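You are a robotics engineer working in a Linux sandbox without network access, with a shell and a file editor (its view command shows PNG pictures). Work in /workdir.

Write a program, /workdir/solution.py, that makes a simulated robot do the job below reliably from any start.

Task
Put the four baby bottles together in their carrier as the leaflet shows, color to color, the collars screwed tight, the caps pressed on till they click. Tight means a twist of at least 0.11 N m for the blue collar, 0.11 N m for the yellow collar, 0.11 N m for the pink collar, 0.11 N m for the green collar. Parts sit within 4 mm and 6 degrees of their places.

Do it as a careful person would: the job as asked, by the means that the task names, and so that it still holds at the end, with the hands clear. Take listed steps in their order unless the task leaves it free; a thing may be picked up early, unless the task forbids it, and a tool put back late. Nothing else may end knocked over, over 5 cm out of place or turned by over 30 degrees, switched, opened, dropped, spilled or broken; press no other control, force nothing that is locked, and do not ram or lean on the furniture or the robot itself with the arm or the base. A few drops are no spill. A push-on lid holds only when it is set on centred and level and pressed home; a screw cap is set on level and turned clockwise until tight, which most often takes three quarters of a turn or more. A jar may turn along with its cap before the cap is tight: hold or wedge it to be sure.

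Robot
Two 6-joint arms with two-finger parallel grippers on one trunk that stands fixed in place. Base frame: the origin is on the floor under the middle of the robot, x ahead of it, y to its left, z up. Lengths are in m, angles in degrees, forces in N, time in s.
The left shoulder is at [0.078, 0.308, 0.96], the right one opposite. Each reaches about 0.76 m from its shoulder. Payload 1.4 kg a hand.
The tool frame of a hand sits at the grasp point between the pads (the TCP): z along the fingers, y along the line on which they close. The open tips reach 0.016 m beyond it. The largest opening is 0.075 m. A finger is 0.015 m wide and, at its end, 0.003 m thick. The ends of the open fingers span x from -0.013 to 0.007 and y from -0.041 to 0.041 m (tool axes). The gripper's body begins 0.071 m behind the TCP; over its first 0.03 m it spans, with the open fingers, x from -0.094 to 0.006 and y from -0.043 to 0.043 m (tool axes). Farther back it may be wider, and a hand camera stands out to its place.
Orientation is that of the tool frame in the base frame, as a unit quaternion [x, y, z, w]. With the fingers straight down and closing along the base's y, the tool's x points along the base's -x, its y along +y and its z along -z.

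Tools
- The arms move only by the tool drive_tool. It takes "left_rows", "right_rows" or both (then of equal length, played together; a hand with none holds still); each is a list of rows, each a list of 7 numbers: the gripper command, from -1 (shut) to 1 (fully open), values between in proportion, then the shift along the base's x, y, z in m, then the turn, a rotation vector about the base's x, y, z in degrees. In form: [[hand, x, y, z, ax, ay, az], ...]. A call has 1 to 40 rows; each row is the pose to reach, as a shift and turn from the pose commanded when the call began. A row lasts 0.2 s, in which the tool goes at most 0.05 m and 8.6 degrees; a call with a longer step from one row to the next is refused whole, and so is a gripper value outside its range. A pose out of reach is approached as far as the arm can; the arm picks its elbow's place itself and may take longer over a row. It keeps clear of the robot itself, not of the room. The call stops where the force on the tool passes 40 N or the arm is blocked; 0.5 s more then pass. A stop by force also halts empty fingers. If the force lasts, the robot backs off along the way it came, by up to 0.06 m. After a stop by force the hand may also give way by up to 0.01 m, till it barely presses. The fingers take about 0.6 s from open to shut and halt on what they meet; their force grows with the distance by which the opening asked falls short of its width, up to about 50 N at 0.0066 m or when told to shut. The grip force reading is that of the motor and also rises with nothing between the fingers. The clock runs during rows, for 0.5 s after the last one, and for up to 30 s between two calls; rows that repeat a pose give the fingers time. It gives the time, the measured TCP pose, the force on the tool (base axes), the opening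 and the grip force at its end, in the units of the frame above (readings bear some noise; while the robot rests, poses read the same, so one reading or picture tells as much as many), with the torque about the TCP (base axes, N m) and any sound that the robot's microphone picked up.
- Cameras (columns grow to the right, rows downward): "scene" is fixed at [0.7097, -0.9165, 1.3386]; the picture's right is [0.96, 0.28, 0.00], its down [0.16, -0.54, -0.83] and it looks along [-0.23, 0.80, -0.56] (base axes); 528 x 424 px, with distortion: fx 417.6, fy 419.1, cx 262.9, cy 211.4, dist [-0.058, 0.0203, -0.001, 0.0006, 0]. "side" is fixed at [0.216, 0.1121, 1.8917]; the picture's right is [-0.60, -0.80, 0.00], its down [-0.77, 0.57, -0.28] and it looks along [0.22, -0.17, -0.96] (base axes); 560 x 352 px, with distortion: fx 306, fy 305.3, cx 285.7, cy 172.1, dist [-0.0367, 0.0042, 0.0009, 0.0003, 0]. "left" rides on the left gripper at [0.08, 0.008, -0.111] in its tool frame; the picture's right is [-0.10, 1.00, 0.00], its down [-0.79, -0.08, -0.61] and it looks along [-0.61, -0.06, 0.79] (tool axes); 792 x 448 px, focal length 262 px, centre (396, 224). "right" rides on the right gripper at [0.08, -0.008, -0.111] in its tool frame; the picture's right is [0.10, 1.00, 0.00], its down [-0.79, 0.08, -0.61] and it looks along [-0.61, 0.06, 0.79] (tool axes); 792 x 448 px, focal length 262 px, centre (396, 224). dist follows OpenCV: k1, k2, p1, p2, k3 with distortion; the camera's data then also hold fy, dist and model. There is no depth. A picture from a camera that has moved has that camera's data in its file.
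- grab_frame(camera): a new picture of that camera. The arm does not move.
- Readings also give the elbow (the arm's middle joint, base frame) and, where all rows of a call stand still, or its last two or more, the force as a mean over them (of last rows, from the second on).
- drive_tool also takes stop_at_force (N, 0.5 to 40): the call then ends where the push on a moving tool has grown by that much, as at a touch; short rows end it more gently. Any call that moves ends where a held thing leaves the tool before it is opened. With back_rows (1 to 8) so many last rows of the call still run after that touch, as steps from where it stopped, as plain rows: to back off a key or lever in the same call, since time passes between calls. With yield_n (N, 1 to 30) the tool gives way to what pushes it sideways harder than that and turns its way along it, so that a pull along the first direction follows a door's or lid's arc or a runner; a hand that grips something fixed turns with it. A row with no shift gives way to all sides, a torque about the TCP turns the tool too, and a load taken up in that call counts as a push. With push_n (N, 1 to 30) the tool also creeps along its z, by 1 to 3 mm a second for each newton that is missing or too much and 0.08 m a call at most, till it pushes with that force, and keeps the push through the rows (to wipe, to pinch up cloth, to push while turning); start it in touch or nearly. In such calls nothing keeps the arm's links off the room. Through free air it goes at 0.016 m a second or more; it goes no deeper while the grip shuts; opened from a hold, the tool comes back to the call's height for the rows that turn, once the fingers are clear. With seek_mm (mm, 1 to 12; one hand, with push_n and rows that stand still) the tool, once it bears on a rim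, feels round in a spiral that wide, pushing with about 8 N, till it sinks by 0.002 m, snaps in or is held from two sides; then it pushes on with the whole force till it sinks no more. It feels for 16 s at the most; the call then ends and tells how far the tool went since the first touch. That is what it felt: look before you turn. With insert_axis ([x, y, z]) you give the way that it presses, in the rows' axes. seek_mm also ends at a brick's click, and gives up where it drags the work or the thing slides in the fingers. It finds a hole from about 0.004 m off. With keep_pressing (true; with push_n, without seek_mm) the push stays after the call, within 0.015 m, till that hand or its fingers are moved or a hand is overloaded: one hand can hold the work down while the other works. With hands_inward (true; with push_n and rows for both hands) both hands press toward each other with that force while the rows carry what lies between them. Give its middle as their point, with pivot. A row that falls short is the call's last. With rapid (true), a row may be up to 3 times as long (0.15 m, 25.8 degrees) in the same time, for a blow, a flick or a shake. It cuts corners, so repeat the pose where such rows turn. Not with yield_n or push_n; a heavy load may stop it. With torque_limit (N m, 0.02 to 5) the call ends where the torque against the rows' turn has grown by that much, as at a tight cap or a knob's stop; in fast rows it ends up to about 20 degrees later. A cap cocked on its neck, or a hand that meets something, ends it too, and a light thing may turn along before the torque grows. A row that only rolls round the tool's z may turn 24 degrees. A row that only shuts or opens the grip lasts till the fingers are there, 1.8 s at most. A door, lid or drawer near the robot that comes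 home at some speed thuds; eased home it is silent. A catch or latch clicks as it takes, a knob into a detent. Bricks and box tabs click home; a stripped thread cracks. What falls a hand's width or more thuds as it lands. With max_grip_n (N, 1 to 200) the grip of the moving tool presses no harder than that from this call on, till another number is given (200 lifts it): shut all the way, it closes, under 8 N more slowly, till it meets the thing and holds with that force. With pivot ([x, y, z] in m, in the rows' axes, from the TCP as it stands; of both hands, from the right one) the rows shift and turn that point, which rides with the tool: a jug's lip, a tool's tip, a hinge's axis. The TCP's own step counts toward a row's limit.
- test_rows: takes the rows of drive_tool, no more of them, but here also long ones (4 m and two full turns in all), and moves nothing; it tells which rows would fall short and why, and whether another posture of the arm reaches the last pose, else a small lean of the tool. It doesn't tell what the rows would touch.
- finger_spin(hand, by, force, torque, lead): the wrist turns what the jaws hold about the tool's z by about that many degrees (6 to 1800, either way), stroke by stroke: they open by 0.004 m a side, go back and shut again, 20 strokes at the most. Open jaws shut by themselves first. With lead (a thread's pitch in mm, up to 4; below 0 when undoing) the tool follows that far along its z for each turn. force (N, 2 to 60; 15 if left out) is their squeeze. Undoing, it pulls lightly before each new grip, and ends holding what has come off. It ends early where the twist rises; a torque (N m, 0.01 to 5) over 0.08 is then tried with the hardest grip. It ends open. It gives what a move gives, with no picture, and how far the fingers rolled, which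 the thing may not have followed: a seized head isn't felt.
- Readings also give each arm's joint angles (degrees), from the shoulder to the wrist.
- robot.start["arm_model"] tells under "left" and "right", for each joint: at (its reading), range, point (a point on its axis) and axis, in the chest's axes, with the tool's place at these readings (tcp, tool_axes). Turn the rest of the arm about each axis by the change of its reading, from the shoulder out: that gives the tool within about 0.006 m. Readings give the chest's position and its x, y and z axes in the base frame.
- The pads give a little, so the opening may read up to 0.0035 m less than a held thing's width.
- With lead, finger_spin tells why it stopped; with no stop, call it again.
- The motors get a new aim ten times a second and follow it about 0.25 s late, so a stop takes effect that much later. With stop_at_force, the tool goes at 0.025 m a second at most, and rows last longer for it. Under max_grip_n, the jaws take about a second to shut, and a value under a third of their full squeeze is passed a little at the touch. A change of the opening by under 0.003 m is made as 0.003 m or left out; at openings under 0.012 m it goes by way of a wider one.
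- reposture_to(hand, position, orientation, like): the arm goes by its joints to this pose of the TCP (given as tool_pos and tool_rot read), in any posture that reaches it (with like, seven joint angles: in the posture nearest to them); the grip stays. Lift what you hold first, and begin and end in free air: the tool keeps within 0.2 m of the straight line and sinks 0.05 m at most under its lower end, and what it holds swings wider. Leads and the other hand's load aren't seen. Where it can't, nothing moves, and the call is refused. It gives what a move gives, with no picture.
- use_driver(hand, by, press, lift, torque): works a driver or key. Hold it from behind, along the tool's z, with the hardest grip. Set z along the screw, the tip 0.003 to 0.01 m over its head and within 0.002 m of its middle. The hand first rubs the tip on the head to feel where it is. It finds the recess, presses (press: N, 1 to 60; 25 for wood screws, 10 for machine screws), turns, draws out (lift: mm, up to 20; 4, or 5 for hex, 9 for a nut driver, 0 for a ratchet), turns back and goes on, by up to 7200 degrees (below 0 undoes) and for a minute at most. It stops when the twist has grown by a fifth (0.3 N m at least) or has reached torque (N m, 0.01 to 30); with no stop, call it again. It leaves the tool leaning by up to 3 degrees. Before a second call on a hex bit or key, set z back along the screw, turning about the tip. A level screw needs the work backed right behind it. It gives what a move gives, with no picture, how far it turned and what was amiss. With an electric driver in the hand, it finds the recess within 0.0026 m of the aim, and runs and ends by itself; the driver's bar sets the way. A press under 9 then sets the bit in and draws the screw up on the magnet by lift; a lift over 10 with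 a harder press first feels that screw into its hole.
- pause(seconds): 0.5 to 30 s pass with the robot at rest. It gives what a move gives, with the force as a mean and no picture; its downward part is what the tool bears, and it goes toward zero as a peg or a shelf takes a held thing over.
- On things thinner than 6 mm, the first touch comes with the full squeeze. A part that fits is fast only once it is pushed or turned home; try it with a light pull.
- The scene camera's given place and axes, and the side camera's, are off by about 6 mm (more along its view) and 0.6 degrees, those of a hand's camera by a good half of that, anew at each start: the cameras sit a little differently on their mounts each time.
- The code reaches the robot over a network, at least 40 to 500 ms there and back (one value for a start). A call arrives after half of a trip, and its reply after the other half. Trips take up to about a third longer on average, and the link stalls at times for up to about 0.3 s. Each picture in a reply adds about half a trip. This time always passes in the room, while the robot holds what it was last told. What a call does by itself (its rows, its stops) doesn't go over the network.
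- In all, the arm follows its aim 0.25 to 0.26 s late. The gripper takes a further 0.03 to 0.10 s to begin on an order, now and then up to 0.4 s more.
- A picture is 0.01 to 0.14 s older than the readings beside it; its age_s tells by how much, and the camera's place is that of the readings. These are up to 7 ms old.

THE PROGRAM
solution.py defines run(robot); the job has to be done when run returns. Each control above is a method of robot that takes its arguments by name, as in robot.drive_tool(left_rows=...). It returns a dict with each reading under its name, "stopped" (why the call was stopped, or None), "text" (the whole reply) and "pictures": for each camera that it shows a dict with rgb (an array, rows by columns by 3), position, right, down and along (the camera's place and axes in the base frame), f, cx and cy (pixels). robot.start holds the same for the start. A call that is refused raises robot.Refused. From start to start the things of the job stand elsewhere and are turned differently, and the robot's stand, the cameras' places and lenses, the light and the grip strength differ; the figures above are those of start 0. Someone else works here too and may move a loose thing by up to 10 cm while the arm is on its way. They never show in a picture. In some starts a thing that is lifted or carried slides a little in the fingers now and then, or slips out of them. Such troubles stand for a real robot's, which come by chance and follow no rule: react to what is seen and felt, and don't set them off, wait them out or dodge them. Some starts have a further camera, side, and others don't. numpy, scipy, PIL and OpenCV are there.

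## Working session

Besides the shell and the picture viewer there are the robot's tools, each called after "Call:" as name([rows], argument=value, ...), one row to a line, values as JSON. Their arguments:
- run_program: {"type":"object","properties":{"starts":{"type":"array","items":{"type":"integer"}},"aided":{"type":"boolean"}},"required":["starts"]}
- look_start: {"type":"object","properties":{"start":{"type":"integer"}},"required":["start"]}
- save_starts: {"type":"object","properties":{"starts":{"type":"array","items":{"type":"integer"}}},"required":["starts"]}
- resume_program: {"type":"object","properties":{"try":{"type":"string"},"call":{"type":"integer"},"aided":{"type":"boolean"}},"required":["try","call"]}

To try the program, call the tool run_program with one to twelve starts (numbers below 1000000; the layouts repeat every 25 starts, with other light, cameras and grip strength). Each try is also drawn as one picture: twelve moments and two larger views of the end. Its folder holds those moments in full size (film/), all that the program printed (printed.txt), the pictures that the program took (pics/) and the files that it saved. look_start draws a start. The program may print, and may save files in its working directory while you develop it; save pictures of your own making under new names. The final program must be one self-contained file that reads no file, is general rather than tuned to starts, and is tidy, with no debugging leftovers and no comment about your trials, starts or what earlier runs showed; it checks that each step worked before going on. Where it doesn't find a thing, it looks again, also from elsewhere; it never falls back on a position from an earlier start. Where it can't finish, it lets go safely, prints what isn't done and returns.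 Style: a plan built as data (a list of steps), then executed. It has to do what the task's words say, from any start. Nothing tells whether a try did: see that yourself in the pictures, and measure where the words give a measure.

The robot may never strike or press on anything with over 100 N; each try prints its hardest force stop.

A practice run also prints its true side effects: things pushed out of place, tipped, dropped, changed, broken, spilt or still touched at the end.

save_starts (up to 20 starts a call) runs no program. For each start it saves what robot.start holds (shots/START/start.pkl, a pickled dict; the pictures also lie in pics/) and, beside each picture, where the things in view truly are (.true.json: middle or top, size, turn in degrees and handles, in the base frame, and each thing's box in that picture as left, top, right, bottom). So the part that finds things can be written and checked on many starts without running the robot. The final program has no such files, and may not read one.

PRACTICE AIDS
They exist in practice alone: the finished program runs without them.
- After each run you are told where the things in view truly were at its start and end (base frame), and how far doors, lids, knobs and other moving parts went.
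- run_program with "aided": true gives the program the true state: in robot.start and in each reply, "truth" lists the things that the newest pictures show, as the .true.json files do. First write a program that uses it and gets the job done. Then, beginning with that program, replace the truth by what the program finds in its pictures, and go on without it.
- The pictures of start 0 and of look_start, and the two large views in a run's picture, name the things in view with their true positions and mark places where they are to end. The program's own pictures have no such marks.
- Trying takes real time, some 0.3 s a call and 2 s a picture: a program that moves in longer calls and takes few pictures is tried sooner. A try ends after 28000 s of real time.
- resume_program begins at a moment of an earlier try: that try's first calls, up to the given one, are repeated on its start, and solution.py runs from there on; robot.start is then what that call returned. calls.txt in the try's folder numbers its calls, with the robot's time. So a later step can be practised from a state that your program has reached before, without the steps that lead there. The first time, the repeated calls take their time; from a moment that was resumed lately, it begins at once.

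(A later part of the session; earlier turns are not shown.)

```bash
cd /workdir; cat src/a_base.py src/b_arm.py
```

```text
"""Assemble four baby bottles in their carrier with two arms and their hand cameras."""

from collections import Counter
from contextlib import suppress
from dataclasses import dataclass, field, replace
from functools import cache
from itertools import combinations, groupby, islice, product
from operator import attrgetter, itemgetter

import cv2
import numpy as np
from scipy.cluster.hierarchy import DisjointSet
from scipy.linalg import block_diag
from scipy.ndimage import gaussian_filter
from scipy.spatial import ConvexHull, KDTree
from scipy.spatial.transform import Rotation

cv2.setNumThreads(1)

MM = 0.001
DEG = np.pi / 180
UP = np.array([0.0, 0.0, 1.0])


class Failed(Exception):
    """A step did not work, and things may not be where they were."""


class Hindered(Failed):
    """A step cannot be done as planned; nothing was disturbed."""


# ---------------------------------------------------------------- poses (4 x 4, batched)

def unit(v):
    v = np.asarray(v, float)
    return v / np.maximum(np.linalg.norm(v, axis=-1, keepdims=True), 1e-12)


def shift(x=0.0, y=0.0, z=0.0):
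    x, y, z = np.broadcast_arrays(x, y, z)
    pose = np.tile(np.eye(4), x.shape + (1, 1))
    pose[..., 0, 3], pose[..., 1, 3], pose[..., 2, 3] = x, y, z
    return pose


def turn(axis, angle):
    """Rotation about the coordinate axis 0, 1 or 2."""
    angle = np.asarray(angle, float)
    pose = np.tile(np.eye(4), angle.shape + (1, 1))
    i, j = (axis + 1) % 3, (axis + 2) % 3
    pose[..., i, i] = pose[..., j, j] = np.cos(angle)
    pose[..., j, i] = np.sin(angle)
    pose[..., i, j] = -np.sin(angle)
    return pose


def pose_of(position, rotvec=(0.0, 0.0, 0.0)):
    pose = np.eye(4)
    pose[:3, :3] = Rotation.from_rotvec(rotvec).as_matrix()
    pose[:3, 3] = position
    return pose


def invert(pose):
    out = np.array(pose)
    out[..., :3, :3] = np.swapaxes(pose[..., :3, :3], -1, -2)
    out[..., :3, 3] = -np.einsum("...ij,...j->...i", out[..., :3, :3], pose[..., :3, 3])
    return out


def apply(pose, points):
    return points @ np.swapaxes(pose[..., :3, :3], -1, -2) + (
        pose[:3, 3] if pose.ndim == 2 else pose[..., None, :3, 3])


def rotvec_of(matrix):
    return Rotation.from_matrix(matrix[..., :3, :3]).as_rotvec()


def nudged(pose, move=(0.0, 0.0, 0.0), rotvec=(0.0, 0.0, 0.0)):
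    """The pose shifted, and turned about its own origin, in base axes."""
    out = pose.copy()
    out[:3, :3] = Rotation.from_rotvec(rotvec).as_matrix() @ pose[:3, :3]
    out[:3, 3] += move
    return out


def angle_between(a, b):
    return float(np.arccos(np.clip(unit(a) @ unit(b), -1, 1)))


def skew(v):
    return np.cross(np.eye(3), v[..., None, :])


def tool_pose(position, yaw, pitch=0.0, roll=0.0):
    """Fingers down, then leaning by pitch toward the heading yaw, then rolled (degrees)."""
    return shift(*position) @ turn(2, yaw * DEG) @ turn(1, np.pi - pitch * DEG) @ turn(2, roll * DEG)


# ---------------------------------------------------------------- arm kinematics

JOINT_AXES = (2, 1, 1, 1, 0, 2)
LINKS = np.array([[0.02, 0, 0], [0, 0, 0.264], [-0.06, 0, 0.245], [0, 0, 0.074], [0, 0, 0],
                  [0.044, 0, 0.1663]])
JOINT_LOW = np.array([-148, -88, 2, -88, -88, -118]) * DEG
JOINT_HIGH = np.array([148, 118, 175, 88, 88, 118]) * DEG
JOINT_STIFFNESS = np.array([80, 80, 80, 10, 10, 10])
LINK_MASS = (0.0, 1.2, 1.0, 0.45, 0.35, 0.7)
JOINT_FLEX = np.array([0, 0.053, 0.118, 0.278, 0.68, 0.1]) * DEG
JOINT_PLAY = np.array([0, 0.195, 0, 0.062, 0.025, 0.054]) * DEG
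JOINT_LASH = np.array([0.116, 0.047, 0.066, 0.056, 0.05, 0.03]) * DEG


def chain(root, q):
    """Frames of the six joints and of the tool, shape (..., 7, 4, 4)."""
    pose, frames = root, []
    for j, axis in enumerate(JOINT_AXES):
        pose = pose @ turn(axis, q[..., j])
        frames.append(pose)
        pose = pose @ shift(*LINKS[j])
    return np.stack(frames + [pose], axis=-3)


def forward(root, q):
    return chain(root, q)[..., 6, :, :]


def joint_lines(root, q):
    """Points and directions of the joint axes."""
    frames = chain(root, q)
    axes = np.stack([frames[..., j, :3, axis] for j, axis in enumerate(JOINT_AXES)], axis=-2)
    return frames[..., :6, :3, 3], axes


def inverse(root, pose):
    """Joint angles for tool poses, and how far they stay inside their ranges (< 0: no solution)."""
    pose = invert(root) @ pose
    wrist = pose[..., :3, 3] - pose[..., :3, :3] @ LINKS[5]
    q0 = np.arctan2(wrist[..., 1], wrist[..., 0])
    rest = turn(2, -q0) @ pose
    pitch = (np.arctan2(rest[..., 0, 2], rest[..., 2, 2]) + np.pi / 4) % (2 * np.pi) - np.pi / 4
    out = np.hypot(wrist[..., 0], wrist[..., 1]) - LINKS[0, 0] - LINKS[3, 2] * np.sin(pitch)
    up = wrist[..., 2] - LINKS[3, 2] * np.cos(pitch)
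    upper, lower = np.linalg.norm(LINKS[1]), np.linalg.norm(LINKS[2])
    cosine = (out ** 2 + up ** 2 - upper ** 2 - lower ** 2) / (2 * upper * lower)
    bend = np.arccos(np.clip(cosine, -1, 1))
    q1 = np.arctan2(out, up) - np.arctan2(lower * np.sin(bend), upper + lower * np.cos(bend))
    q2 = bend + np.arctan2(-LINKS[2, 0], LINKS[2, 2])
    q = np.stack([q0, q1, q2, pitch - q1 - q2, np.arcsin(np.clip(-rest[..., 1, 2], -1, 1)),
                  np.arctan2(rest[..., 1, 0], rest[..., 1, 1])], axis=-1)
    room = np.minimum(q - JOINT_LOW, JOINT_HIGH - q).min(-1)
    return q, np.minimum(room, np.where(cosine > 1, 1 - cosine, bend / 4))


def gravity_sag(root, q):
    """How far the joints give under the arm's own weight, unseen by the motors."""
    frames = chain(root, q)
    points, axes = joint_lines(root, q)
    middles = (frames[..., :6, :3, 3] + frames[..., 1:, :3, 3]) / 2
    torque = np.zeros(q.shape)
    for link, mass in enumerate(LINK_MASS):
        moment = np.cross(middles[..., link:link + 1, :] - points, -9.81 * mass * UP)
        torque += (moment * axes).sum(-1) * (np.arange(6) <= link)
    return JOINT_FLEX * torque + JOINT_PLAY * np.tanh(torque / 0.03)


# ---------------------------------------------------------------- one arm with its camera

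FULL_OPEN = 0.075
CAMERA_PLACE = np.array([0.08045, 0.0079, -0.11075])
FOOT_LEAN = -0.83 * DEG
FRICTION_LAG = np.array([0.28, 0.65, 0.6, 0.38, 0.36, 0.38]) * DEG


@dataclass
class View:
    """A hand camera's picture, with the joint angles (less their offsets) and the camera's pose."""
    arm: "Arm"
    rgb: np.ndarray
    focal: float
    centre: np.ndarray
    angles: np.ndarray
    opening: float
    pose: np.ndarray = None
    cache: dict = field(default_factory=dict)

    def project(self, points):
        local = apply(invert(self.pose), points)
        return local[..., :2] / np.maximum(local[..., 2:], 1e-3) * self.focal + self.centre

    def rays(self, pixels):
        flat = (pixels - self.centre) / self.focal
        return unit(np.concatenate([flat, np.ones_like(flat[..., :1])], -1) @ self.pose[:3, :3].T)

    @property
    def eye(self):
        return self.pose[:3, 3]

    @property
    def tool(self):
        return self.pose @ invert(self.arm.mount)


def grip_for(opening):
    return 2 * opening / FULL_OPEN - 1


def camera_pose(picture):
    axes = np.array([picture["right"], picture["down"], picture["along"]]).T
    return pose_of(picture["position"], rotvec_of(axes))


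class Arm:
    """Moves an arm through true joint angles, making up for offsets, sag and friction."""

    def __init__(self, robot, name):
        self.robot, self.name = robot, name
        self.side = 1 if name == "left" else -1
        model = robot.start["arm_model"][name]
        chest = np.round(robot.start["chest position"], 3)
        self.nominal_root = pose_of(chest + [*model["point"][0][:2], model["point"][1][2]])
        self.middle = np.array([0.42, 0.3 * self.side, 0.85])
        reading = inverse(self.nominal_root, tool_pose(self.middle, 0))[0]
        self.middle_angles = reading + gravity_sag(self.nominal_root, reading)
        self.grip, self.heard = 1.0, ""
        self.load = self.hold = self.width = None
        self.note(robot.start)
        self.command = self.reading.copy()
        tool = pose_of(robot.start[name + "_tool_pos"], rotvec_of(np.array(model["tool_axes"]).T))
        camera = camera_pose(robot.start["pictures"][name])
        self.nominal_mount = invert(tool) @ camera
        self.nominal_mount[:3, 3] = CAMERA_PLACE * [1, self.side, 1]
        self.camera_slip = (tool @ self.nominal_mount)[:3, 3] - camera[:3, 3]
        self.set_errors(np.zeros(18))
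        self.lag = np.stack([np.zeros(6), FRICTION_LAG], 1)
        self.lag_spread = np.tile(np.diag([0.3 * DEG, 0.12 * DEG]) ** 2, (6, 1, 1))

    def set_errors(self, errors):
        """Joint offsets, shift and turn of the camera, shift and turn of the arm's foot.

        In the middle of the workspace the tool's position reads right but for the foot's shift."""
        self.offset = errors[:6].copy()
        self.mount = self.nominal_mount @ pose_of(errors[6:9], errors[9:12])
        root = nudged(self.nominal_root, rotvec=errors[15:] + [0, FOOT_LEAN, 0])
        miss = self.middle - forward(root, self.middle_angles + self.offset)[:3, 3]
        self.root = nudged(root, miss + errors[12:15])

    def note(self, reply):
        """Take over the readings of a reply."""
        angles = np.delete(reply[self.name + "_joint angles"], 2) - np.array([0, 0, 0, 0, 90, 0])
        coarse = angles * DEG * [-self.side, 1, 1, 1, -self.side, -self.side]
        pose = forward(self.nominal_root, coarse)
        pose[:3, 3] = reply[self.name + "_tool_pos"]
        fine = inverse(self.nominal_root, pose)[0]
        self.reading = fine if np.abs(fine - coarse).max() < 0.3 * DEG else coarse
        self.opening = reply[self.name + "_gripper_width"]
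        self.force = np.array(reply[self.name + "_ft_force"])
        self.moment = np.array(reply[self.name + "_moment"])
        self.reply = reply

    @property
    def q(self):
        """The true joint angles."""
        return (self.reading + self.offset + gravity_sag(self.root, self.reading)
                - JOINT_LASH * self.friction_state())

    @property
    def pose(self):
        return forward(self.root, self.q)

    @property
    def parked(self):
        return self.solve(tool_pose((0.25, 0.42 * self.side, 0.98), 15 * self.side))[0]

    def solve(self, pose):
        """True joint angles for tool poses, and the room that their readings leave."""
        q, room = inverse(self.root, pose)
        reading = q - self.offset
        limits = np.minimum(reading - JOINT_LOW, JOINT_HIGH - reading).min(-1) - 1.5 * DEG
        return q, np.minimum(room, limits)

    def camera_at(self, angles):
        return forward(self.root, angles + self.offset) @ self.mount

    def look(self):
        picture = self.robot.grab_frame(camera=self.name)["pictures"][self.name]
        tool = nudged(camera_pose(picture), self.camera_slip) @ invert(self.nominal_mount)
        reading = inverse(self.nominal_root, tool)[0]
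        if np.abs(reading - self.reading).max() < 3 * DEG:
            self.reading = reading
        centre = np.array([picture["cx"], picture["cy"]]) - 0.5
        return View(self, np.asarray(picture["rgb"]), picture["f"], centre, self.q - self.offset,
                    self.opening, self.pose @ self.mount)

    def send(self, commands, grips=None, **options):
        """Play commanded joint angles as rows."""
        grips = np.broadcast_to(self.grip if grips is None else grips, len(commands))
        commands = np.clip(commands, JOINT_LOW + 0.8 * DEG, JOINT_HIGH - 0.8 * DEG)
        poses = forward(self.nominal_root, commands)
        first = 0
        while first < len(poses):
            base = forward(self.nominal_root, self.command)
            part = poses[first:first + 40]
            turns = rotvec_of(part @ invert(base))
            wide = np.flatnonzero(np.linalg.norm(turns, axis=1) > 165 * DEG)
            count = wide[0] if len(wide) else len(part)
            rows = np.c_[grips[first:first + count], part[:count, :3, 3] - base[:3, 3],
                         turns[:count] / DEG]
            self.note(self.robot.drive_tool(**{self.name + "_rows": rows.tolist()}, **options))
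            first += count
            self.command, self.grip = np.array(commands[first - 1]), float(rows[-1, 0])
            self.heard += self.reply.get("heard") or ""
            if self.reply["stopped"] or "out of reach" in self.reply["text"]:
                self.command = self.reading.copy()
                self.lag_spread[:, 0, 0] += (0.5 * DEG) ** 2
                raise Failed(self.reply["stopped"] or "a move fell short")

    def open_to(self, opening):
        """Take the strain off the arm and set the fingers."""
        eased = self.reading + self.lag[:, 0]
        rows = self.spaced([eased, eased])
        self.send(rows + [eased], [self.grip] * len(rows) + [grip_for(opening)])

    def shut(self, force):
        self.send([self.command] * 3, -1, max_grip_n=force)

    def friction_state(self):
        """Where each command lies in its joint's dead band, from -1 to 1."""
        return np.clip((self.command - self.reading - self.lag[:, 0]) / self.lag[:, 1], -1, 1)

    def paced(self, path, speed):
        """Sample a joint path row by row, easing in and out."""
        path = np.asarray(path)
        fine = np.concatenate([np.linspace(a, b, 12, endpoint=False)
                               for a, b in zip(path[:-1], path[1:])] + [path[-1:]])
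        poses = forward(self.root, fine)
        metres = np.linalg.norm(np.diff(poses[:, :3, 3], axis=0), axis=1)
        radians = np.linalg.norm(rotvec_of(poses[1:] @ invert(poses[:-1])), axis=1)
        joints = np.abs(np.diff(fine, axis=0)).max(1)
        rows = np.max([metres / 0.04, radians / (6.8 * DEG), joints / (11 * DEG)], 0) / speed
        ways = unit(np.diff(fine, axis=0))
        bends = np.linalg.norm(np.diff(ways, axis=0), axis=1) * np.minimum(12 * np.minimum(rows[1:], rows[:-1]), 1)
        rows += 0.6 * min(speed, 1) * (np.r_[bends, 0] + np.r_[0, bends])
        along = np.r_[0, np.cumsum(rows + 1e-9)]
        count = int(np.ceil(along[-1] + 1.0))
        weights = np.minimum(1, 0.4 * np.minimum(np.arange(count) + 1.5, count - np.arange(count)))
        while along[-1] > weights.sum():
            weights = np.insert(weights, len(weights) // 2, 1.0)
        marks = np.cumsum(weights) / weights.sum() * along[-1]
        return np.stack([np.interp(marks, along, fine[:, j]) for j in range(6)], 1)

    def follow(self, path, speed=1.0, grip=None, learn=True):
        """Go through true joint angles; each command leads its joint by the friction's lag."""
        wanted = self.paced([self.q, *path], speed)
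        wanted = wanted - self.offset - gravity_sag(self.root, wanted)
        state, commands = self.friction_state(), []
        before = self.reading - JOINT_LASH * state
        run = np.zeros(6)
        for angles in wanted:
            step = angles - before
            state = np.clip(state + step / (0.08 * DEG), -1, 1)
            run = np.where(run * step >= 0, run + step, step)
            commands.append(angles + self.lag[:, 0] + (self.lag[:, 1] + JOINT_LASH) * state)
            before = angles
        self.send(self.spaced(commands + commands[-1:]), grip)
        if learn:
            self.learn_lag(np.where(np.abs(run) > 0.4 * DEG, state, 0), np.abs(wanted[-1] - wanted[0]).max())

    def bear(self, poses, forces):
        """Go through poses in contact, one a row, pushing with forces (base axes) through the soft joints."""
        q = self.solve(poses)[0]
        points, axes = joint_lines(self.root, q)
        torques = (np.cross(axes, poses[:, None, :3, 3] - points) * np.reshape(forces, (-1, 1, 3))).sum(-1)
        state, leads = np.zeros(6), []
        for step in np.diff(q, axis=0, prepend=q[:1]):
            state = np.clip(state + step / (0.08 * DEG), -1, 1)
            leads.append(self.lag[:, 0] + self.lag[:, 1] * state)
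        self.send(self.spaced(q - self.offset - gravity_sag(self.root, q) + leads
                              + torques * (1 / JOINT_STIFFNESS + JOINT_FLEX)))

    def spaced(self, commands):
        """Split steps that are too long for one row."""
        out, before = [], self.command
        for command in commands:
            a, b = forward(self.root, np.array([before, command]))
            parts = max(np.linalg.norm(b[:3, 3] - a[:3, 3]) / 0.049,
                        np.linalg.norm(rotvec_of(b @ invert(a))) / (8.4 * DEG))
            parts = 1 if parts <= 1 else int(np.ceil(parts * 1.2))
            out += list(np.linspace(before, command, parts + 1)[1:])
            before = command
        return out

    def learn_lag(self, direction, travel):
        """Kalman update of each joint's bias and friction from where it came to rest."""
        seen = self.command - self.reading
        for j in range(6):
            self.lag_spread[j] += np.diag([0.12 * DEG, 0.04 * DEG]) ** 2 * min(2, 0.15 + 3 * travel)
            h = np.array([1.0, direction[j]])
            miss = seen[j] - self.lag[j] @ h
            if abs(direction[j]) == 1 and abs(miss) < 2.5 * DEG:
                gain = self.lag_spread[j] @ h / (h @ self.lag_spread[j] @ h + (0.06 * DEG) ** 2)
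                self.lag[j] += gain * miss
                self.lag_spread[j] -= np.outer(gain, h @ self.lag_spread[j])
        self.lag[:, 1] = np.clip(self.lag[:, 1], 0.4 * FRICTION_LAG, 2.2 * FRICTION_LAG)

    def line(self, goal, start=None):
        """Joint path of a straight move of the tool."""
        start = self.pose if start is None else start
        move, spin = goal[:3, 3] - start[:3, 3], rotvec_of(goal @ invert(start))
        count = int(max(np.linalg.norm(move) / 0.015, np.linalg.norm(spin) / (5 * DEG))) + 1
        poses = np.array([nudged(start, move * t, spin * t) for t in np.arange(1, count + 1) / count])
        path, room = self.solve(poses)
        if room[-1] < 0 or room.min() < -1.5 * DEG:
            raise Hindered("a straight move leaves the arm's reach")
        return list(path)

    def slide(self, goal, speed=0.5, **options):
        self.follow(self.line(goal), speed, **options)

    def settle(self, goal, tolerance=0.7 * MM, tries=4, onward=None):
        """Come to rest on a pose: joints that are off take a short run-up to break their friction."""
        target = self.solve(goal)[0]
        points, axes = joint_lines(self.root, target)
        levers = np.linalg.norm(np.cross(axes, goal[:3, 3] - points), axis=1) + 0.03
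        heading = np.zeros(6) if onward is None else self.solve(onward)[0] - target
        for _ in range(tries):
            miss = target - self.q
            error = (goal[:3, 3] - self.pose[:3, 3]) * [1, 1, 0.5]
            if np.linalg.norm(error) < tolerance and np.abs(miss).max() < 0.6 * DEG:
                break
            off = np.abs(miss) * levers > 0.35 * tolerance
            way = np.sign(np.where(np.abs(heading) > 0.3 * DEG, heading, miss))
            run_up = np.where(off & (miss * way < 0.6 * DEG), target - way * 0.6 * DEG, self.q)
            final = np.where(off, target, self.q)
            self.rows_through([run_up, (run_up + 3 * final) / 4, final], np.where(off, way, 0))
        return goal[:3, 3] - self.pose[:3, 3]

    def rows_through(self, path, way):
        """One row for each set of angles; the joints with a way end moving that way."""
        wanted = np.array(path) - self.offset - gravity_sag(self.root, np.array(path))
        first = np.where(np.abs(wanted[0] - self.reading) > 0.02 * DEG,
                         np.sign(wanted[0] - self.reading), way)
        commands = [np.where(way == 0, self.command, angles + self.lag[:, 0] + self.lag[:, 1] * lead)
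                    for angles, lead in zip(wanted, [first] + [way] * len(path))]
        self.send(self.spaced(commands[:1] + commands + commands[-1:]))
        self.learn_lag(way, 0.0)
```

```bash
cd /workdir; cat src/c_calib.py src/d_shapes.py src/e_fit.py
```

```text
# ---------------------------------------------------------------- self-calibration from the survey

ARM_PRIOR = np.r_[np.array([0.4, 0.4, 0.6, 3, 1.5, 2]) * DEG,
                  np.repeat([3.2 * MM, 0.25 * DEG, 1 * MM, 0.25 * DEG], 3)]
VIEW_PRIOR = np.repeat([0.2 * MM, 0.05 * DEG], 3)


def keypoints(view):
    """Pixels, descriptors and pixel noise of features, found in a stereographic projection."""
    def to_pixels(points):
        flat = (points - [460, 324]) / 420
        widening = 1 / np.maximum(1 - (flat ** 2).sum(-1, keepdims=True) / 4, 0.05)
        return flat * widening * view.focal + view.centre

    lookup = to_pixels(np.stack(np.meshgrid(np.arange(920), np.arange(648)), -1)).astype(np.float32)
    grey = cv2.remap(cv2.cvtColor(view.rgb, cv2.COLOR_RGB2GRAY), lookup, None, cv2.INTER_CUBIC,
                     borderMode=cv2.BORDER_REPLICATE)
    free = cv2.remap(1 - own_hand_mask(view, margin=14), lookup, None, cv2.INTER_NEAREST)
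    sift = cv2.SIFT_create(1800, contrastThreshold=0.01, enable_precise_upscale=True)
    points, words = sift.detectAndCompute(grey, cv2.erode(free, np.ones((5, 5))))
    if len(points) < 2:
        return np.zeros((2, 2)), np.zeros((2, 128), np.float32), np.ones(2)
    return (to_pixels(np.array([p.pt for p in points])), np.sqrt(words / words.sum(1, keepdims=True)),
            np.array([np.hypot(0.4, 0.06 * p.size) for p in points]))


def matching(view_a, keys_a, view_b, keys_b):
    """Index pairs of features that look alike and agree on one motion between the views."""
    alike = keys_a[1] @ keys_b[1].T
    a, b = np.arange(len(alike)), alike.argmax(1)
    best, mutual = alike[a, b], alike.argmax(0)[b] == a
    alike[a, b] = 0
    keep = mutual & (1 - best < 0.6 * (1 - alike.max(1)))
    a, b = a[keep], b[keep]
    across = unit(np.cross(view_a.rays(keys_a[0][a]), view_b.eye - view_a.eye))
    keep = np.abs((across * view_b.rays(keys_b[0][b])).sum(1)) < 0.3
    a, b = a[keep], b[keep]
    if len(a) < 14:
        return []
    inliers = cv2.findEssentialMat((keys_a[0][a] - view_a.centre) / view_a.focal,
                                   (keys_b[0][b] - view_b.centre) / view_b.focal,
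                                   np.eye(3), cv2.RANSAC, 0.99, 1.0 / view_a.focal)[1]
    if inliers is None or inliers.sum() < 12:
        return []
    return zip(a[inliers[:, 0] > 0], b[inliers[:, 0] > 0])


def nearest_point(eyes, rays):
    """The point nearest to a bundle of rays."""
    across = np.eye(3) - rays[:, :, None] * rays[:, None, :]
    return np.linalg.solve(across.sum(0) + 1e-9 * np.eye(3), np.einsum("nij,nj->i", across, eyes))


def feature_tracks(views):
    """Scene points, and their sightings as rows of view, point, column, row and noise."""
    keys = [keypoints(view) for view in views]
    groups = DisjointSet()
    for i, j in combinations(range(len(views)), 2):
        for a, b in matching(views[i], keys[i], views[j], keys[j]):
            groups.add((i, a))
            groups.add((j, b))
            groups.merge((i, a), (j, b))
    points, sightings = [], []
    for track in map(sorted, groups.subsets()):
        eyes = np.array([views[i].eye for i, _ in track])
        rays = np.array([views[i].rays(keys[i][0][k]) for i, k in track])
        if len(dict(track)) < len(track) or (rays @ rays.T).min() > np.cos(8 * DEG):
            continue
        point = nearest_point(eyes, rays)
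        if ((point - eyes) * rays).sum(1).min() > 0.08 and point[0] > 0.15 and point @ point < 6:
            sightings += [(i, len(points), *keys[i][0][k], keys[i][2][k]) for i, k in track]
            points.append(point)
    if len(points) < 100:
        raise Failed("the survey shows too little to calibrate the arms")
    return np.array(points), np.array(sightings)


def pose_sensitivity(view):
    """Shift and turn of a camera for each of its arm's errors (see Arm.set_errors)."""
    arm = view.arm
    points, axes = joint_lines(arm.root, view.angles + arm.offset)
    middle_points, middle_axes = joint_lines(arm.root, arm.middle_angles + arm.offset)
    moves = np.cross(axes, view.eye - points) - np.cross(middle_axes, arm.middle - middle_points)
    foot = np.eye(6)
    foot[:3, 3:] = -skew(view.eye - arm.middle)
    return np.c_[np.c_[moves, axes].T, np.kron(np.eye(2), view.pose[:3, :3]), foot]


def pixel_sensitivity(poses, points):
    """Points in the picture plane, and their change with a shift of the points."""
    local = np.einsum("...ji,...j->...i", poses[..., :3, :3], points - poses[..., :3, 3])
    depth = np.maximum(local[..., 2:], 0.01)
    flat = local[..., :2] / depth
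    slopes = np.concatenate([np.broadcast_to(np.eye(2), flat.shape + (2,)), -flat[..., None]], -1)
    return flat, slopes / depth[..., None] @ np.swapaxes(poses[..., :3, :3], -1, -2)


def calibrate(arms, views):
    """Bundle adjustment for the arms' joint offsets, camera mounts and feet; returns the scene points."""
    points, sightings = feature_tracks(views)
    seen_in, seen = sightings[:, 0].astype(int), sightings[:, 1].astype(int)
    focal = np.array([view.focal for view in views])[seen_in, None]
    target = (sightings[:, 2:4] - np.array([view.centre for view in views])[seen_in]) / focal
    count, shared = len(views), 18 * len(arms)
    prior = np.r_[np.tile(ARM_PRIOR, len(arms)), np.tile(VIEW_PRIOR, count)] ** -2.0
    values = np.zeros(len(prior))
    for step in range(45):
        basis = np.c_[np.zeros((6 * count, shared)), np.eye(6 * count)]
        for i, view in enumerate(views):
            first = 18 * arms.index(view.arm)
            basis[6 * i:6 * i + 6, first:first + 18] = pose_sensitivity(view)
        poses = np.array([view.pose for view in views])[seen_in]
        flat, by_point = pixel_sensitivity(poses, points[seen])
        miss = (flat - target) * focal / sightings[:, 4:]
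        size = np.linalg.norm(miss, axis=1, keepdims=True)
        weight = 1 / np.sqrt(1 + (size / max(1.0, 30 * 0.8 ** step)) ** 2)
        miss, by_point = miss * weight, by_point * (weight * focal / sightings[:, 4:])[..., None]
        by_pose = np.concatenate([-by_point, by_point @ skew(points[seen] - poses[:, :3, 3])], 2)
        point_block = np.tile(np.eye(3), (len(points), 1, 1))
        point_pull, pose_pull = np.zeros((len(points), 3)), np.zeros((count, 6))
        pose_block, mixed = np.zeros((count, 6, 6)), np.zeros((len(points), count, 6, 3))
        np.add.at(point_block, seen, by_point.transpose(0, 2, 1) @ by_point)
        np.add.at(pose_block, seen_in, by_pose.transpose(0, 2, 1) @ by_pose)
        np.add.at(point_pull, seen, np.einsum("nki,nk->ni", by_point, miss))
        np.add.at(pose_pull, seen_in, np.einsum("nki,nk->ni", by_pose, miss))
        mixed[seen, seen_in] = by_pose.transpose(0, 2, 1) @ by_point
        mixed, spread = mixed.reshape(len(points), -1, 3), np.linalg.inv(point_block)
        carried = mixed @ spread
        normal = block_diag(*pose_block) - np.tensordot(carried, mixed, ([0, 2], [0, 2]))
        pull = pose_pull.ravel() - np.einsum("nij,nj->i", carried, point_pull)
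        normal = basis.T @ normal @ basis + np.diag(prior)
        change = -np.linalg.solve(normal, basis.T @ pull + prior * values)
        points -= np.einsum("nij,nj->ni", spread, point_pull + (basis @ change) @ mixed)
        values += change
        for arm, own in zip(arms, values[:shared].reshape(-1, 18)):
            arm.set_errors(own)
        for view, own in zip(views, values[shared:].reshape(-1, 6)):
            view.pose = nudged(view.arm.camera_at(view.angles), own[:3], own[3:])
    if np.median(size) > 1.5:
        raise Failed("the arms' calibration does not fit the survey")
    return points[np.bincount(seen, size[:, 0] < 1.5, len(points)) >= 3]


# ---------------------------------------------------------------- solid shapes

class Lathe:
    """A body of revolution about z. Its section runs from the bottom over the outside to the top,
    as rows of radius, height (mm) and whether that ring shows as an edge."""

    CELL = 0.5 * MM
    RIM = 0.065

    def __init__(self, section):
        section = np.array(section, float)
        self.corners, self.shows = section[:, :2] * MM, section[:, 2] > 0
        self.radius, self.height = self.corners.max(0)
        self.middle = np.array([0, 0, self.height / 2])
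        self.reach = np.hypot(self.radius, self.height / 2)
        steps = np.roll(self.corners, -1, 0) - self.corners
        self.normals = unit(steps[:, ::-1] * [1, -1])
        counts = np.ceil(np.linalg.norm(steps, axis=1) / (3 * MM)).astype(int)
        counts[(self.corners[:, 0] == 0) & (steps[:, 0] == 0)] = 0
        self.face = np.repeat(np.arange(len(steps)), counts)
        share = np.concatenate([(np.arange(n) + 0.5) / max(n, 1) for n in counts])
        self.skin = self.corners[self.face] + share[:, None] * steps[self.face]
        grid = np.stack(np.meshgrid(np.arange(0, self.radius + self.RIM, self.CELL),
                                    np.arange(-self.RIM, self.height + self.RIM, self.CELL),
                                    indexing="ij"), -1)
        offsets, steps = grid[:, :, None] - self.corners[counts > 0], steps[counts > 0]
        along = np.clip((offsets * steps).sum(-1) / (steps ** 2).sum(-1), 0, 1)
        self.field = np.linalg.norm(offsets - along[..., None] * steps, axis=-1).min(-1)
        inside = np.zeros(self.field.shape, np.uint8)
        polygon = (self.corners + [0, self.RIM])[:, ::-1] / self.CELL
        cv2.fillPoly(inside, [np.round(16 * polygon).astype(np.int32)], 1, shift=4)
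        self.field[inside > 0] *= -1

    def distance(self, points):
        i = np.hypot(points[..., 0], points[..., 1]) / self.CELL + 0.5
        j = (points[..., 2] + self.RIM) / self.CELL + 0.5
        rows, columns = self.field.shape
        return self.field[np.minimum(i, rows - 1).astype(int), np.clip(j, 0, columns - 1).astype(int)]

    @staticmethod
    def spun(section, angle):
        """Points of the section, turned about the axis."""
        return np.stack(np.broadcast_arrays(section[..., 0] * np.cos(angle),
                                            section[..., 0] * np.sin(angle), section[..., 1]), -1)

    @cache
    def surface(self, spacing):
        """Points spread over the surface, and their normals."""
        points, normals = [], []
        for k in range(0, len(self.skin), max(1, round(spacing / (3 * MM)))):
            angles = np.linspace(0, 2 * np.pi, int(6.3 * self.skin[k, 0] / spacing) + 2, endpoint=False) + k
            points.append(self.spun(self.skin[k], angles))
            normals.append(self.spun(self.normals[self.face[k]], angles))
        return np.concatenate(points), np.concatenate(normals)

    def contour(self, eye):
        """Points and directions of the edges and outlines that face an eye."""
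        angle = np.linspace(0, 2 * np.pi, 40, endpoint=False)[:, None]
        rings = self.spun(self.corners, angle)
        facing = [((eye - rings) * self.spun(normals, angle)).sum(-1) > 0
                  for normals in (self.normals, np.roll(self.normals, 1, 0))]
        shown = (facing[0] != facing[1]) | (facing[0] & self.shows)
        shown &= (self.corners[:, 0] > 10 * MM) | (np.arange(40)[:, None] % 2 == 0)
        rings = rings[shown & (self.corners[:, 0] > 0)]
        points, directions = [rings], [unit(np.cross(UP, rings))]
        normals = self.normals[self.face]
        cosine = ((self.skin - [0, eye[2]]) * normals).sum(1) / (
            normals[:, 0] * np.hypot(eye[0], eye[1]) + 1e-12)
        limb = np.abs(cosine) < 1
        for side in (-1, 1):
            angle = np.arctan2(eye[1], eye[0]) + side * np.arccos(cosine[limb])
            points.append(self.spun(self.skin[limb], angle))
            directions.append(self.spun(normals[limb, ::-1] * [-1, 1], angle))
        return np.concatenate(points), np.concatenate(directions)


class Tray:
    """A rectangular plate (mm) with a row of like bodies standing on it."""

    def __init__(self, size, body=None, places=()):
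        self.half = np.array(size) * MM / 2
        self.body, self.places = body, np.reshape(places, (-1, 3)) * MM
        self.middle = self.half * UP
        self.reach = np.linalg.norm(self.half)
        corners = np.array([[-1, -1, 2], [1, -1, 2], [1, 1, 2], [-1, 1, 2]]) * self.half
        steps = np.roll(corners, -1, 0) - corners
        counts = (np.linalg.norm(steps, axis=1) / (6 * MM)).astype(int)
        self.rim = np.concatenate([corner + step * (np.arange(n)[:, None] + 0.5) / n
                                   for corner, step, n in zip(corners, steps, counts)])
        self.along = np.repeat(unit(steps), counts, 0)

    def distance(self, points):
        beyond = np.abs(points - self.middle) - self.half
        out = np.linalg.norm(np.maximum(beyond, 0), axis=-1) + np.minimum(beyond.max(-1), 0)
        for place in self.places:
            out = np.minimum(out, self.body.distance(points - place))
        return out

    @cache
    def surface(self, spacing):
        x, y = (np.linspace(-h, h, int(2 * h / spacing) + 2) for h in self.half[:2] - 2 * MM)
        top = np.stack(np.meshgrid(x, y, 2 * self.half[2]), -1).reshape(-1, 3)
        points, normals = [top, self.rim], [np.tile(UP, (len(top), 1)), np.cross(self.along, UP)]
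        for place in self.places:
            more = self.body.surface(min(spacing, 7 * MM))
            points.append(more[0] + place)
            normals.append(more[1])
        return np.concatenate(points), np.concatenate(normals)

    def contour(self, eye):
        near = ((eye - self.rim) * np.cross(self.along, UP)).sum(1) > 0
        points, directions = [self.rim, self.rim[near] * [1, 1, 0]], [self.along, self.along[near]]
        for place in self.places:
            more = self.body.contour(eye - place)
            points.append(more[0] + place)
            directions.append(more[1])
        return np.concatenate(points), np.concatenate(directions)


WELL = Lathe([(27.5, 0, 0), (31.7, 0, 0), (31.7, 17, 1), (31.7, 27, 1), (31.5, 30, 1), (28.5, 30, 1), (27.5, 27, 0)])
SHAPES = {
    "bottle": Lathe([(0, 0, 0), (24.3, 0, 0), (25.9, 1.4, 1), (26.4, 67.6, 1), (26.4, 86.2, 1), (25.7, 90.3, 0),
                     (23.3, 96.4, 0), (18.7, 103.1, 0), (18.5, 117.7, 1), (16.2, 117.7, 1), (16.1, 20, 0), (0, 20, 0)]),
    "tube": Lathe([(0, 0, 0), (3.8, 0, 1), (3.8, 68.3, 0), (8.8, 79.7, 0), (14.3, 91.7, 0), (14.2, 99.2, 0),
                   (18, 99.3, 1), (18.1, 101.6, 1), (9.8, 101.6, 0), (9.8, 111.8, 1), (8, 114, 1), (0, 114, 0)]),
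    "nipple": Lathe([(0, 0, 0), (17.5, 0, 1), (17.8, 2.5, 1), (13.7, 2.6, 1), (13.8, 10.2, 0), (12.5, 17.2, 0),
                     (8.3, 23.5, 0), (5.3, 28.4, 0), (5.3, 37.6, 0), (3.4, 41, 0), (0, 42, 0)]),
    "collar": Lathe([(19.5, 0, 1), (24.4, 0, 1), (24.4, 12.2, 0), (21.4, 13.1, 0), (21.7, 17.1, 0), (21.2, 18.8, 1),
                     (14.3, 18.8, 1), (14.3, 17, 0), (19.5, 17, 0)]),
    "cap": Lathe([(22, 0, 1), (23.8, 0, 1), (23, 20, 0), (21.4, 40, 0), (19.3, 45.4, 0), (17.8, 47.6, 1), (0, 50, 0),
                  (0, 44, 0), (17, 42, 0)]),
    "well": WELL,
    "carrier": Tray((330, 90, 6), WELL, [(x, 0, 6) for x in (-123, -41, 41, 123)]),
    "board": Tray((320, 240, 9)),
    "leaflet": Tray((420, 300, 2)),
    "peg": Lathe([(0, 0, 0), (9, 0, 0), (9, 45, 1), (4.5, 45, 1), (4.5, 2, 0), (0, 2, 0)]),
}
PEG_PLACES = shift(np.array([-113, -38, 38, 113]) * MM, -74 * MM, 9 * MM)
PARTS = ("bottle", "tube", "nipple", "collar", "cap")


@dataclass(eq=False)
class Thing:
    """A part or a piece of the workplace, with its pose (origin at the middle of its foot)."""
    kind: str
    colour: str
    pose: np.ndarray = None
    worth: float = 0.0

    @property
    def shape(self):
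        return SHAPES[self.kind]

    @property
    def middle(self):
        return apply(self.pose, self.shape.middle)

    @property
    def tilt(self):
        return angle_between(self.pose[:3, 2], UP)

    def __str__(self):
        return f"{self.colour} {self.kind}"


# ---------------------------------------------------------------- the hand (tool axes)

def block(*levels):
    """Corners of a convex block, from levels of z, x from, x to, y from and y to (mm)."""
    return MM * np.array([(x, y, level[0]) for level in levels for x in level[1:3] for y in level[3:]])


FINGER = (block((16.5, -5.5, 6.3, 0, 2.5), (-12, -30, 6.3, 0, 8)),
          block((-12, -30, 6.3, 0, 8), (-38, -54, 6.3, 0, 19)),
          block((-38, -54, 6.3, 0, 19), (-52, -88, 6.3, 0, 24), (-70, -88, 6.3, 0, 24)))
PALM = (block((-62, -94, 6.3, -38, 38), (-88, -94, 6.3, -44, 44)),
        block((-88, -96, -14, -30, 30), (-195, -74, -14, -30, 30)))
LENS = (block((-106, 70, 101, -19, 19), (-136, 70, 101, -19, 19)),
        block((-119, -14, 70, -12, 12), (-127, -14, 70, -12, 12)))
BLOCK_PLANES = [np.unique(ConvexHull(corners).equations.round(6), axis=0) for corners in FINGER + PALM]


def hand_hides(view, points, margin=2 * MM):
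    """Whether the hand lies between its own camera and the points."""
    eye, ends = view.arm.mount[:3, 3], apply(invert(view.tool), points)
    hidden = np.zeros(len(points), bool)
    for k, planes in enumerate(BLOCK_PLANES):
        for side in (-1, 1) if k < len(FINGER) else (1,):
            normals = planes[:, :3] * [1, side, 1]
            room = margin - planes[:, 3] + planes[:, 1] * view.opening / 2 * (k < len(FINGER))
            room, rate = room - normals @ eye, (ends - eye) @ normals.T + 1e-12
            enter = np.where(rate < 0, room / rate, 0).max(1)
            hidden |= enter < np.where(rate > 0, room / rate, 1).min(1).clip(max=1)
    return hidden


def own_hand_mask(view, margin):
    """The pixels that the camera's own hand covers, and so many more around them."""
    mask = np.zeros(view.rgb.shape[:2], np.uint8)
    fingers = [(corners + [0, view.opening / 2, 0]) * [1, side, 1] for corners in FINGER for side in (-1, 1)]
    for corners in fingers + list(PALM):
        pixels = view.project(apply(view.tool, corners)).clip(-5000, 5000)
        cv2.fillConvexPoly(mask, cv2.convexHull(np.round(pixels).astype(np.int32)), 1)
    return cv2.dilate(mask, np.ones((2 * margin + 1, 2 * margin + 1), np.uint8))


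# ---------------------------------------------------------------- fitting shapes to edges

EDGE_COLOURS = np.array([[0.25, 0.4, 0.15], [0.9, -0.9, 0], [0.35, 0.35, -0.7]], np.float32)


def sample(image, pixels):
    """Interpolated values of a picture at pixels of shape (n, m, 2)."""
    return cv2.remap(image, pixels.astype(np.float32), None, cv2.INTER_LINEAR,
                     borderMode=cv2.BORDER_REPLICATE)


def blocked(thing, eye, points, margin):
    """Whether a thing lies between an eye and the points."""
    hidden = np.zeros(len(points), bool)
    back = invert(thing.pose)
    points = apply(back, points)
    rays = unit(apply(back, eye) - points)
    to_middle = thing.shape.middle - points
    nearest = (to_middle * rays).sum(1)
    chord = (thing.shape.reach + 2 * MM) ** 2 - (to_middle ** 2).sum(1) + nearest ** 2
    chord = np.sqrt(np.maximum(chord, 0))
    near = np.flatnonzero((chord > 0) & (nearest + chord > 2 * MM))
    if len(near):
        first = np.maximum(nearest - chord, 2 * MM + 2 * max(margin, 0))[near]
        steps = first[:, None] + (nearest[near] + chord[near] - first)[:, None] * np.linspace(0, 1, 36) ** 1.4
        path = points[near, None] + rays[near, None] * steps[..., None]
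        hidden[near] = thing.shape.distance(path).min(1) < margin
    return hidden


def in_sight(view, points, others=()):
    """Whether points lie in the picture, hidden neither by the hand nor by other things."""
    pixels = view.project(points)
    seen = (pixels > 4).all(1) & (pixels < 2 * view.centre - 4).all(1)
    seen[seen] = ~hand_hides(view, points[seen])
    for other in others:
        seen[seen] = ~blocked(other, view.eye, points[seen], 0.6 * MM)
    return seen


def in_the_way(view, thing, others):
    """The other things that may hide some of a thing."""
    ray = thing.middle - view.eye
    found = []
    for other in others:
        if other is not thing and other.pose is not None and other.kind != "board":
            share = np.clip((other.middle - view.eye) @ ray / (ray @ ray), 0, 1)
            apart = np.linalg.norm(view.eye + share * ray - other.middle)
            if apart < other.shape.reach + share * thing.shape.reach:
                found.append(other)
    return found


def visible_contour(view, thing, others):
    """Points and directions (the thing's axes) of the edges that a view shows."""
    points, directions = thing.shape.contour(apply(invert(thing.pose), view.eye))
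    world = apply(thing.pose, points)
    seen = in_sight(view, world, in_the_way(view, thing, others))
    seen[seen] = ~blocked(thing, view.eye, world[seen], -0.45 * MM)
    return points[seen], directions[seen]


def edge_offsets(view, pixels, normals, spread):
    """Distance along each normal to the likeliest edge, and that edge's contrast."""
    if "smooth" not in view.cache:
        view.cache["smooth"] = cv2.GaussianBlur(view.rgb, (0, 0), 0.6)
    half = int(2 * spread + 2.5)
    steps = np.arange(-half, half + 1)
    lines = pixels[:, None] + normals[:, None] * steps[:, None]
    sideways = 1.3 * normals[:, None, ::-1] * [1, -1]
    colours = sum(sample(view.cache["smooth"], lines + k * sideways).astype(np.float32)
                  for k in (-1, 0, 1)) / 3
    contrast = np.linalg.norm((colours[:, 2:] - colours[:, :-2]) @ EDGE_COLOURS.T, axis=2)
    contrast /= colours.mean((1, 2))[:, None] + 25
    before, here, after = contrast[:, :-2], contrast[:, 1:-1], contrast[:, 2:]
    offsets = steps[2:-2] + 0.5 * (after - before) / np.maximum(2 * here - before - after, 1e-6)
    peaks = np.where((here >= before) & (here > after), here, 0)
    best = (np.sqrt(peaks) * np.exp(-0.5 * (offsets / spread) ** 2)).argmax(1)
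    rows = np.arange(len(best))
    return offsets[rows, best].clip(-half, half), peaks[rows, best]


@dataclass
class Fit:
    """A fitted pose, the share of its edges that the pictures bear out, and its uncertainty."""
    pose: np.ndarray
    support: float
    edges: int
    spread: np.ndarray


def joint_contour(view, thing, riders, others):
    """The visible edges of a thing and of those that ride on it, in the thing's axes."""
    points, directions = [], []
    for member in [thing, *riders]:
        own, place = visible_contour(view, member, [thing, *riders, *others]), invert(thing.pose) @ member.pose
        points.append(apply(place, own[0]))
        directions.append(own[1] @ place[:3, :3].T)
    return np.concatenate(points), np.concatenate(directions)


def fit_edges(thing, views, others, leeway, slack=3.0, rounds=8, riders=()):
    """Move a thing, with those that ride on it, until its edges lie on those in the pictures.

    leeway: how far its middle and its turn (base axes) may stray; slack: search range in pixels."""
    start, moved = thing.pose, Thing(thing.kind, thing.colour, thing.pose)
    others = [other for other in others if other is not thing and other not in riders]
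    prior = np.linalg.inv(leeway) if np.ndim(leeway) == 2 else np.diag(np.asarray(leeway) ** -2.0)
    for k, spread in enumerate(np.geomspace(slack, 1.0, rounds)):
        if k % 3 == 0:
            carried = [replace(rider, pose=moved.pose @ invert(start) @ rider.pose) for rider in riders]
            contours = [joint_contour(view, moved, carried, others) for view in views]
        middle = moved.middle
        normal, backed, count = prior.copy(), 0.0, 0
        pull = -prior @ np.r_[middle - thing.middle, rotvec_of(moved.pose @ invert(start))]
        for view, (points, directions) in zip(views, contours):
            if not len(points):
                continue
            points = apply(moved.pose, points)
            flat, slopes = pixel_sensitivity(view.pose, points)
            along = np.einsum("nij,nj->ni", slopes, directions @ moved.pose[:3, :3].T)
            across = unit(along)[:, ::-1] * [1, -1]
            offsets, contrast = edge_offsets(view, flat * view.focal + view.centre, across, spread)
            by_shift = np.einsum("ni,nij->nj", across, slopes) * view.focal
            rows = np.c_[by_shift, np.cross(points - middle, by_shift)]
            clear = contrast ** 2 / (contrast ** 2 + 0.06 ** 2)
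            weight = clear / (1 + (offsets / (0.6 * spread)) ** 2)
            normal += (rows.T * weight) @ rows
            pull += rows.T @ (weight * offsets)
            backed += (clear * np.exp(-0.5 * (offsets / 0.8) ** 2)).sum()
            count += len(points)
        step = np.linalg.solve(normal, pull)
        moved.pose = shift(*(middle + step[:3])) @ pose_of((0, 0, 0), step[3:]) @ shift(*-middle) @ moved.pose
    return Fit(moved.pose, backed / max(count, 1), count, np.linalg.inv(normal))
```

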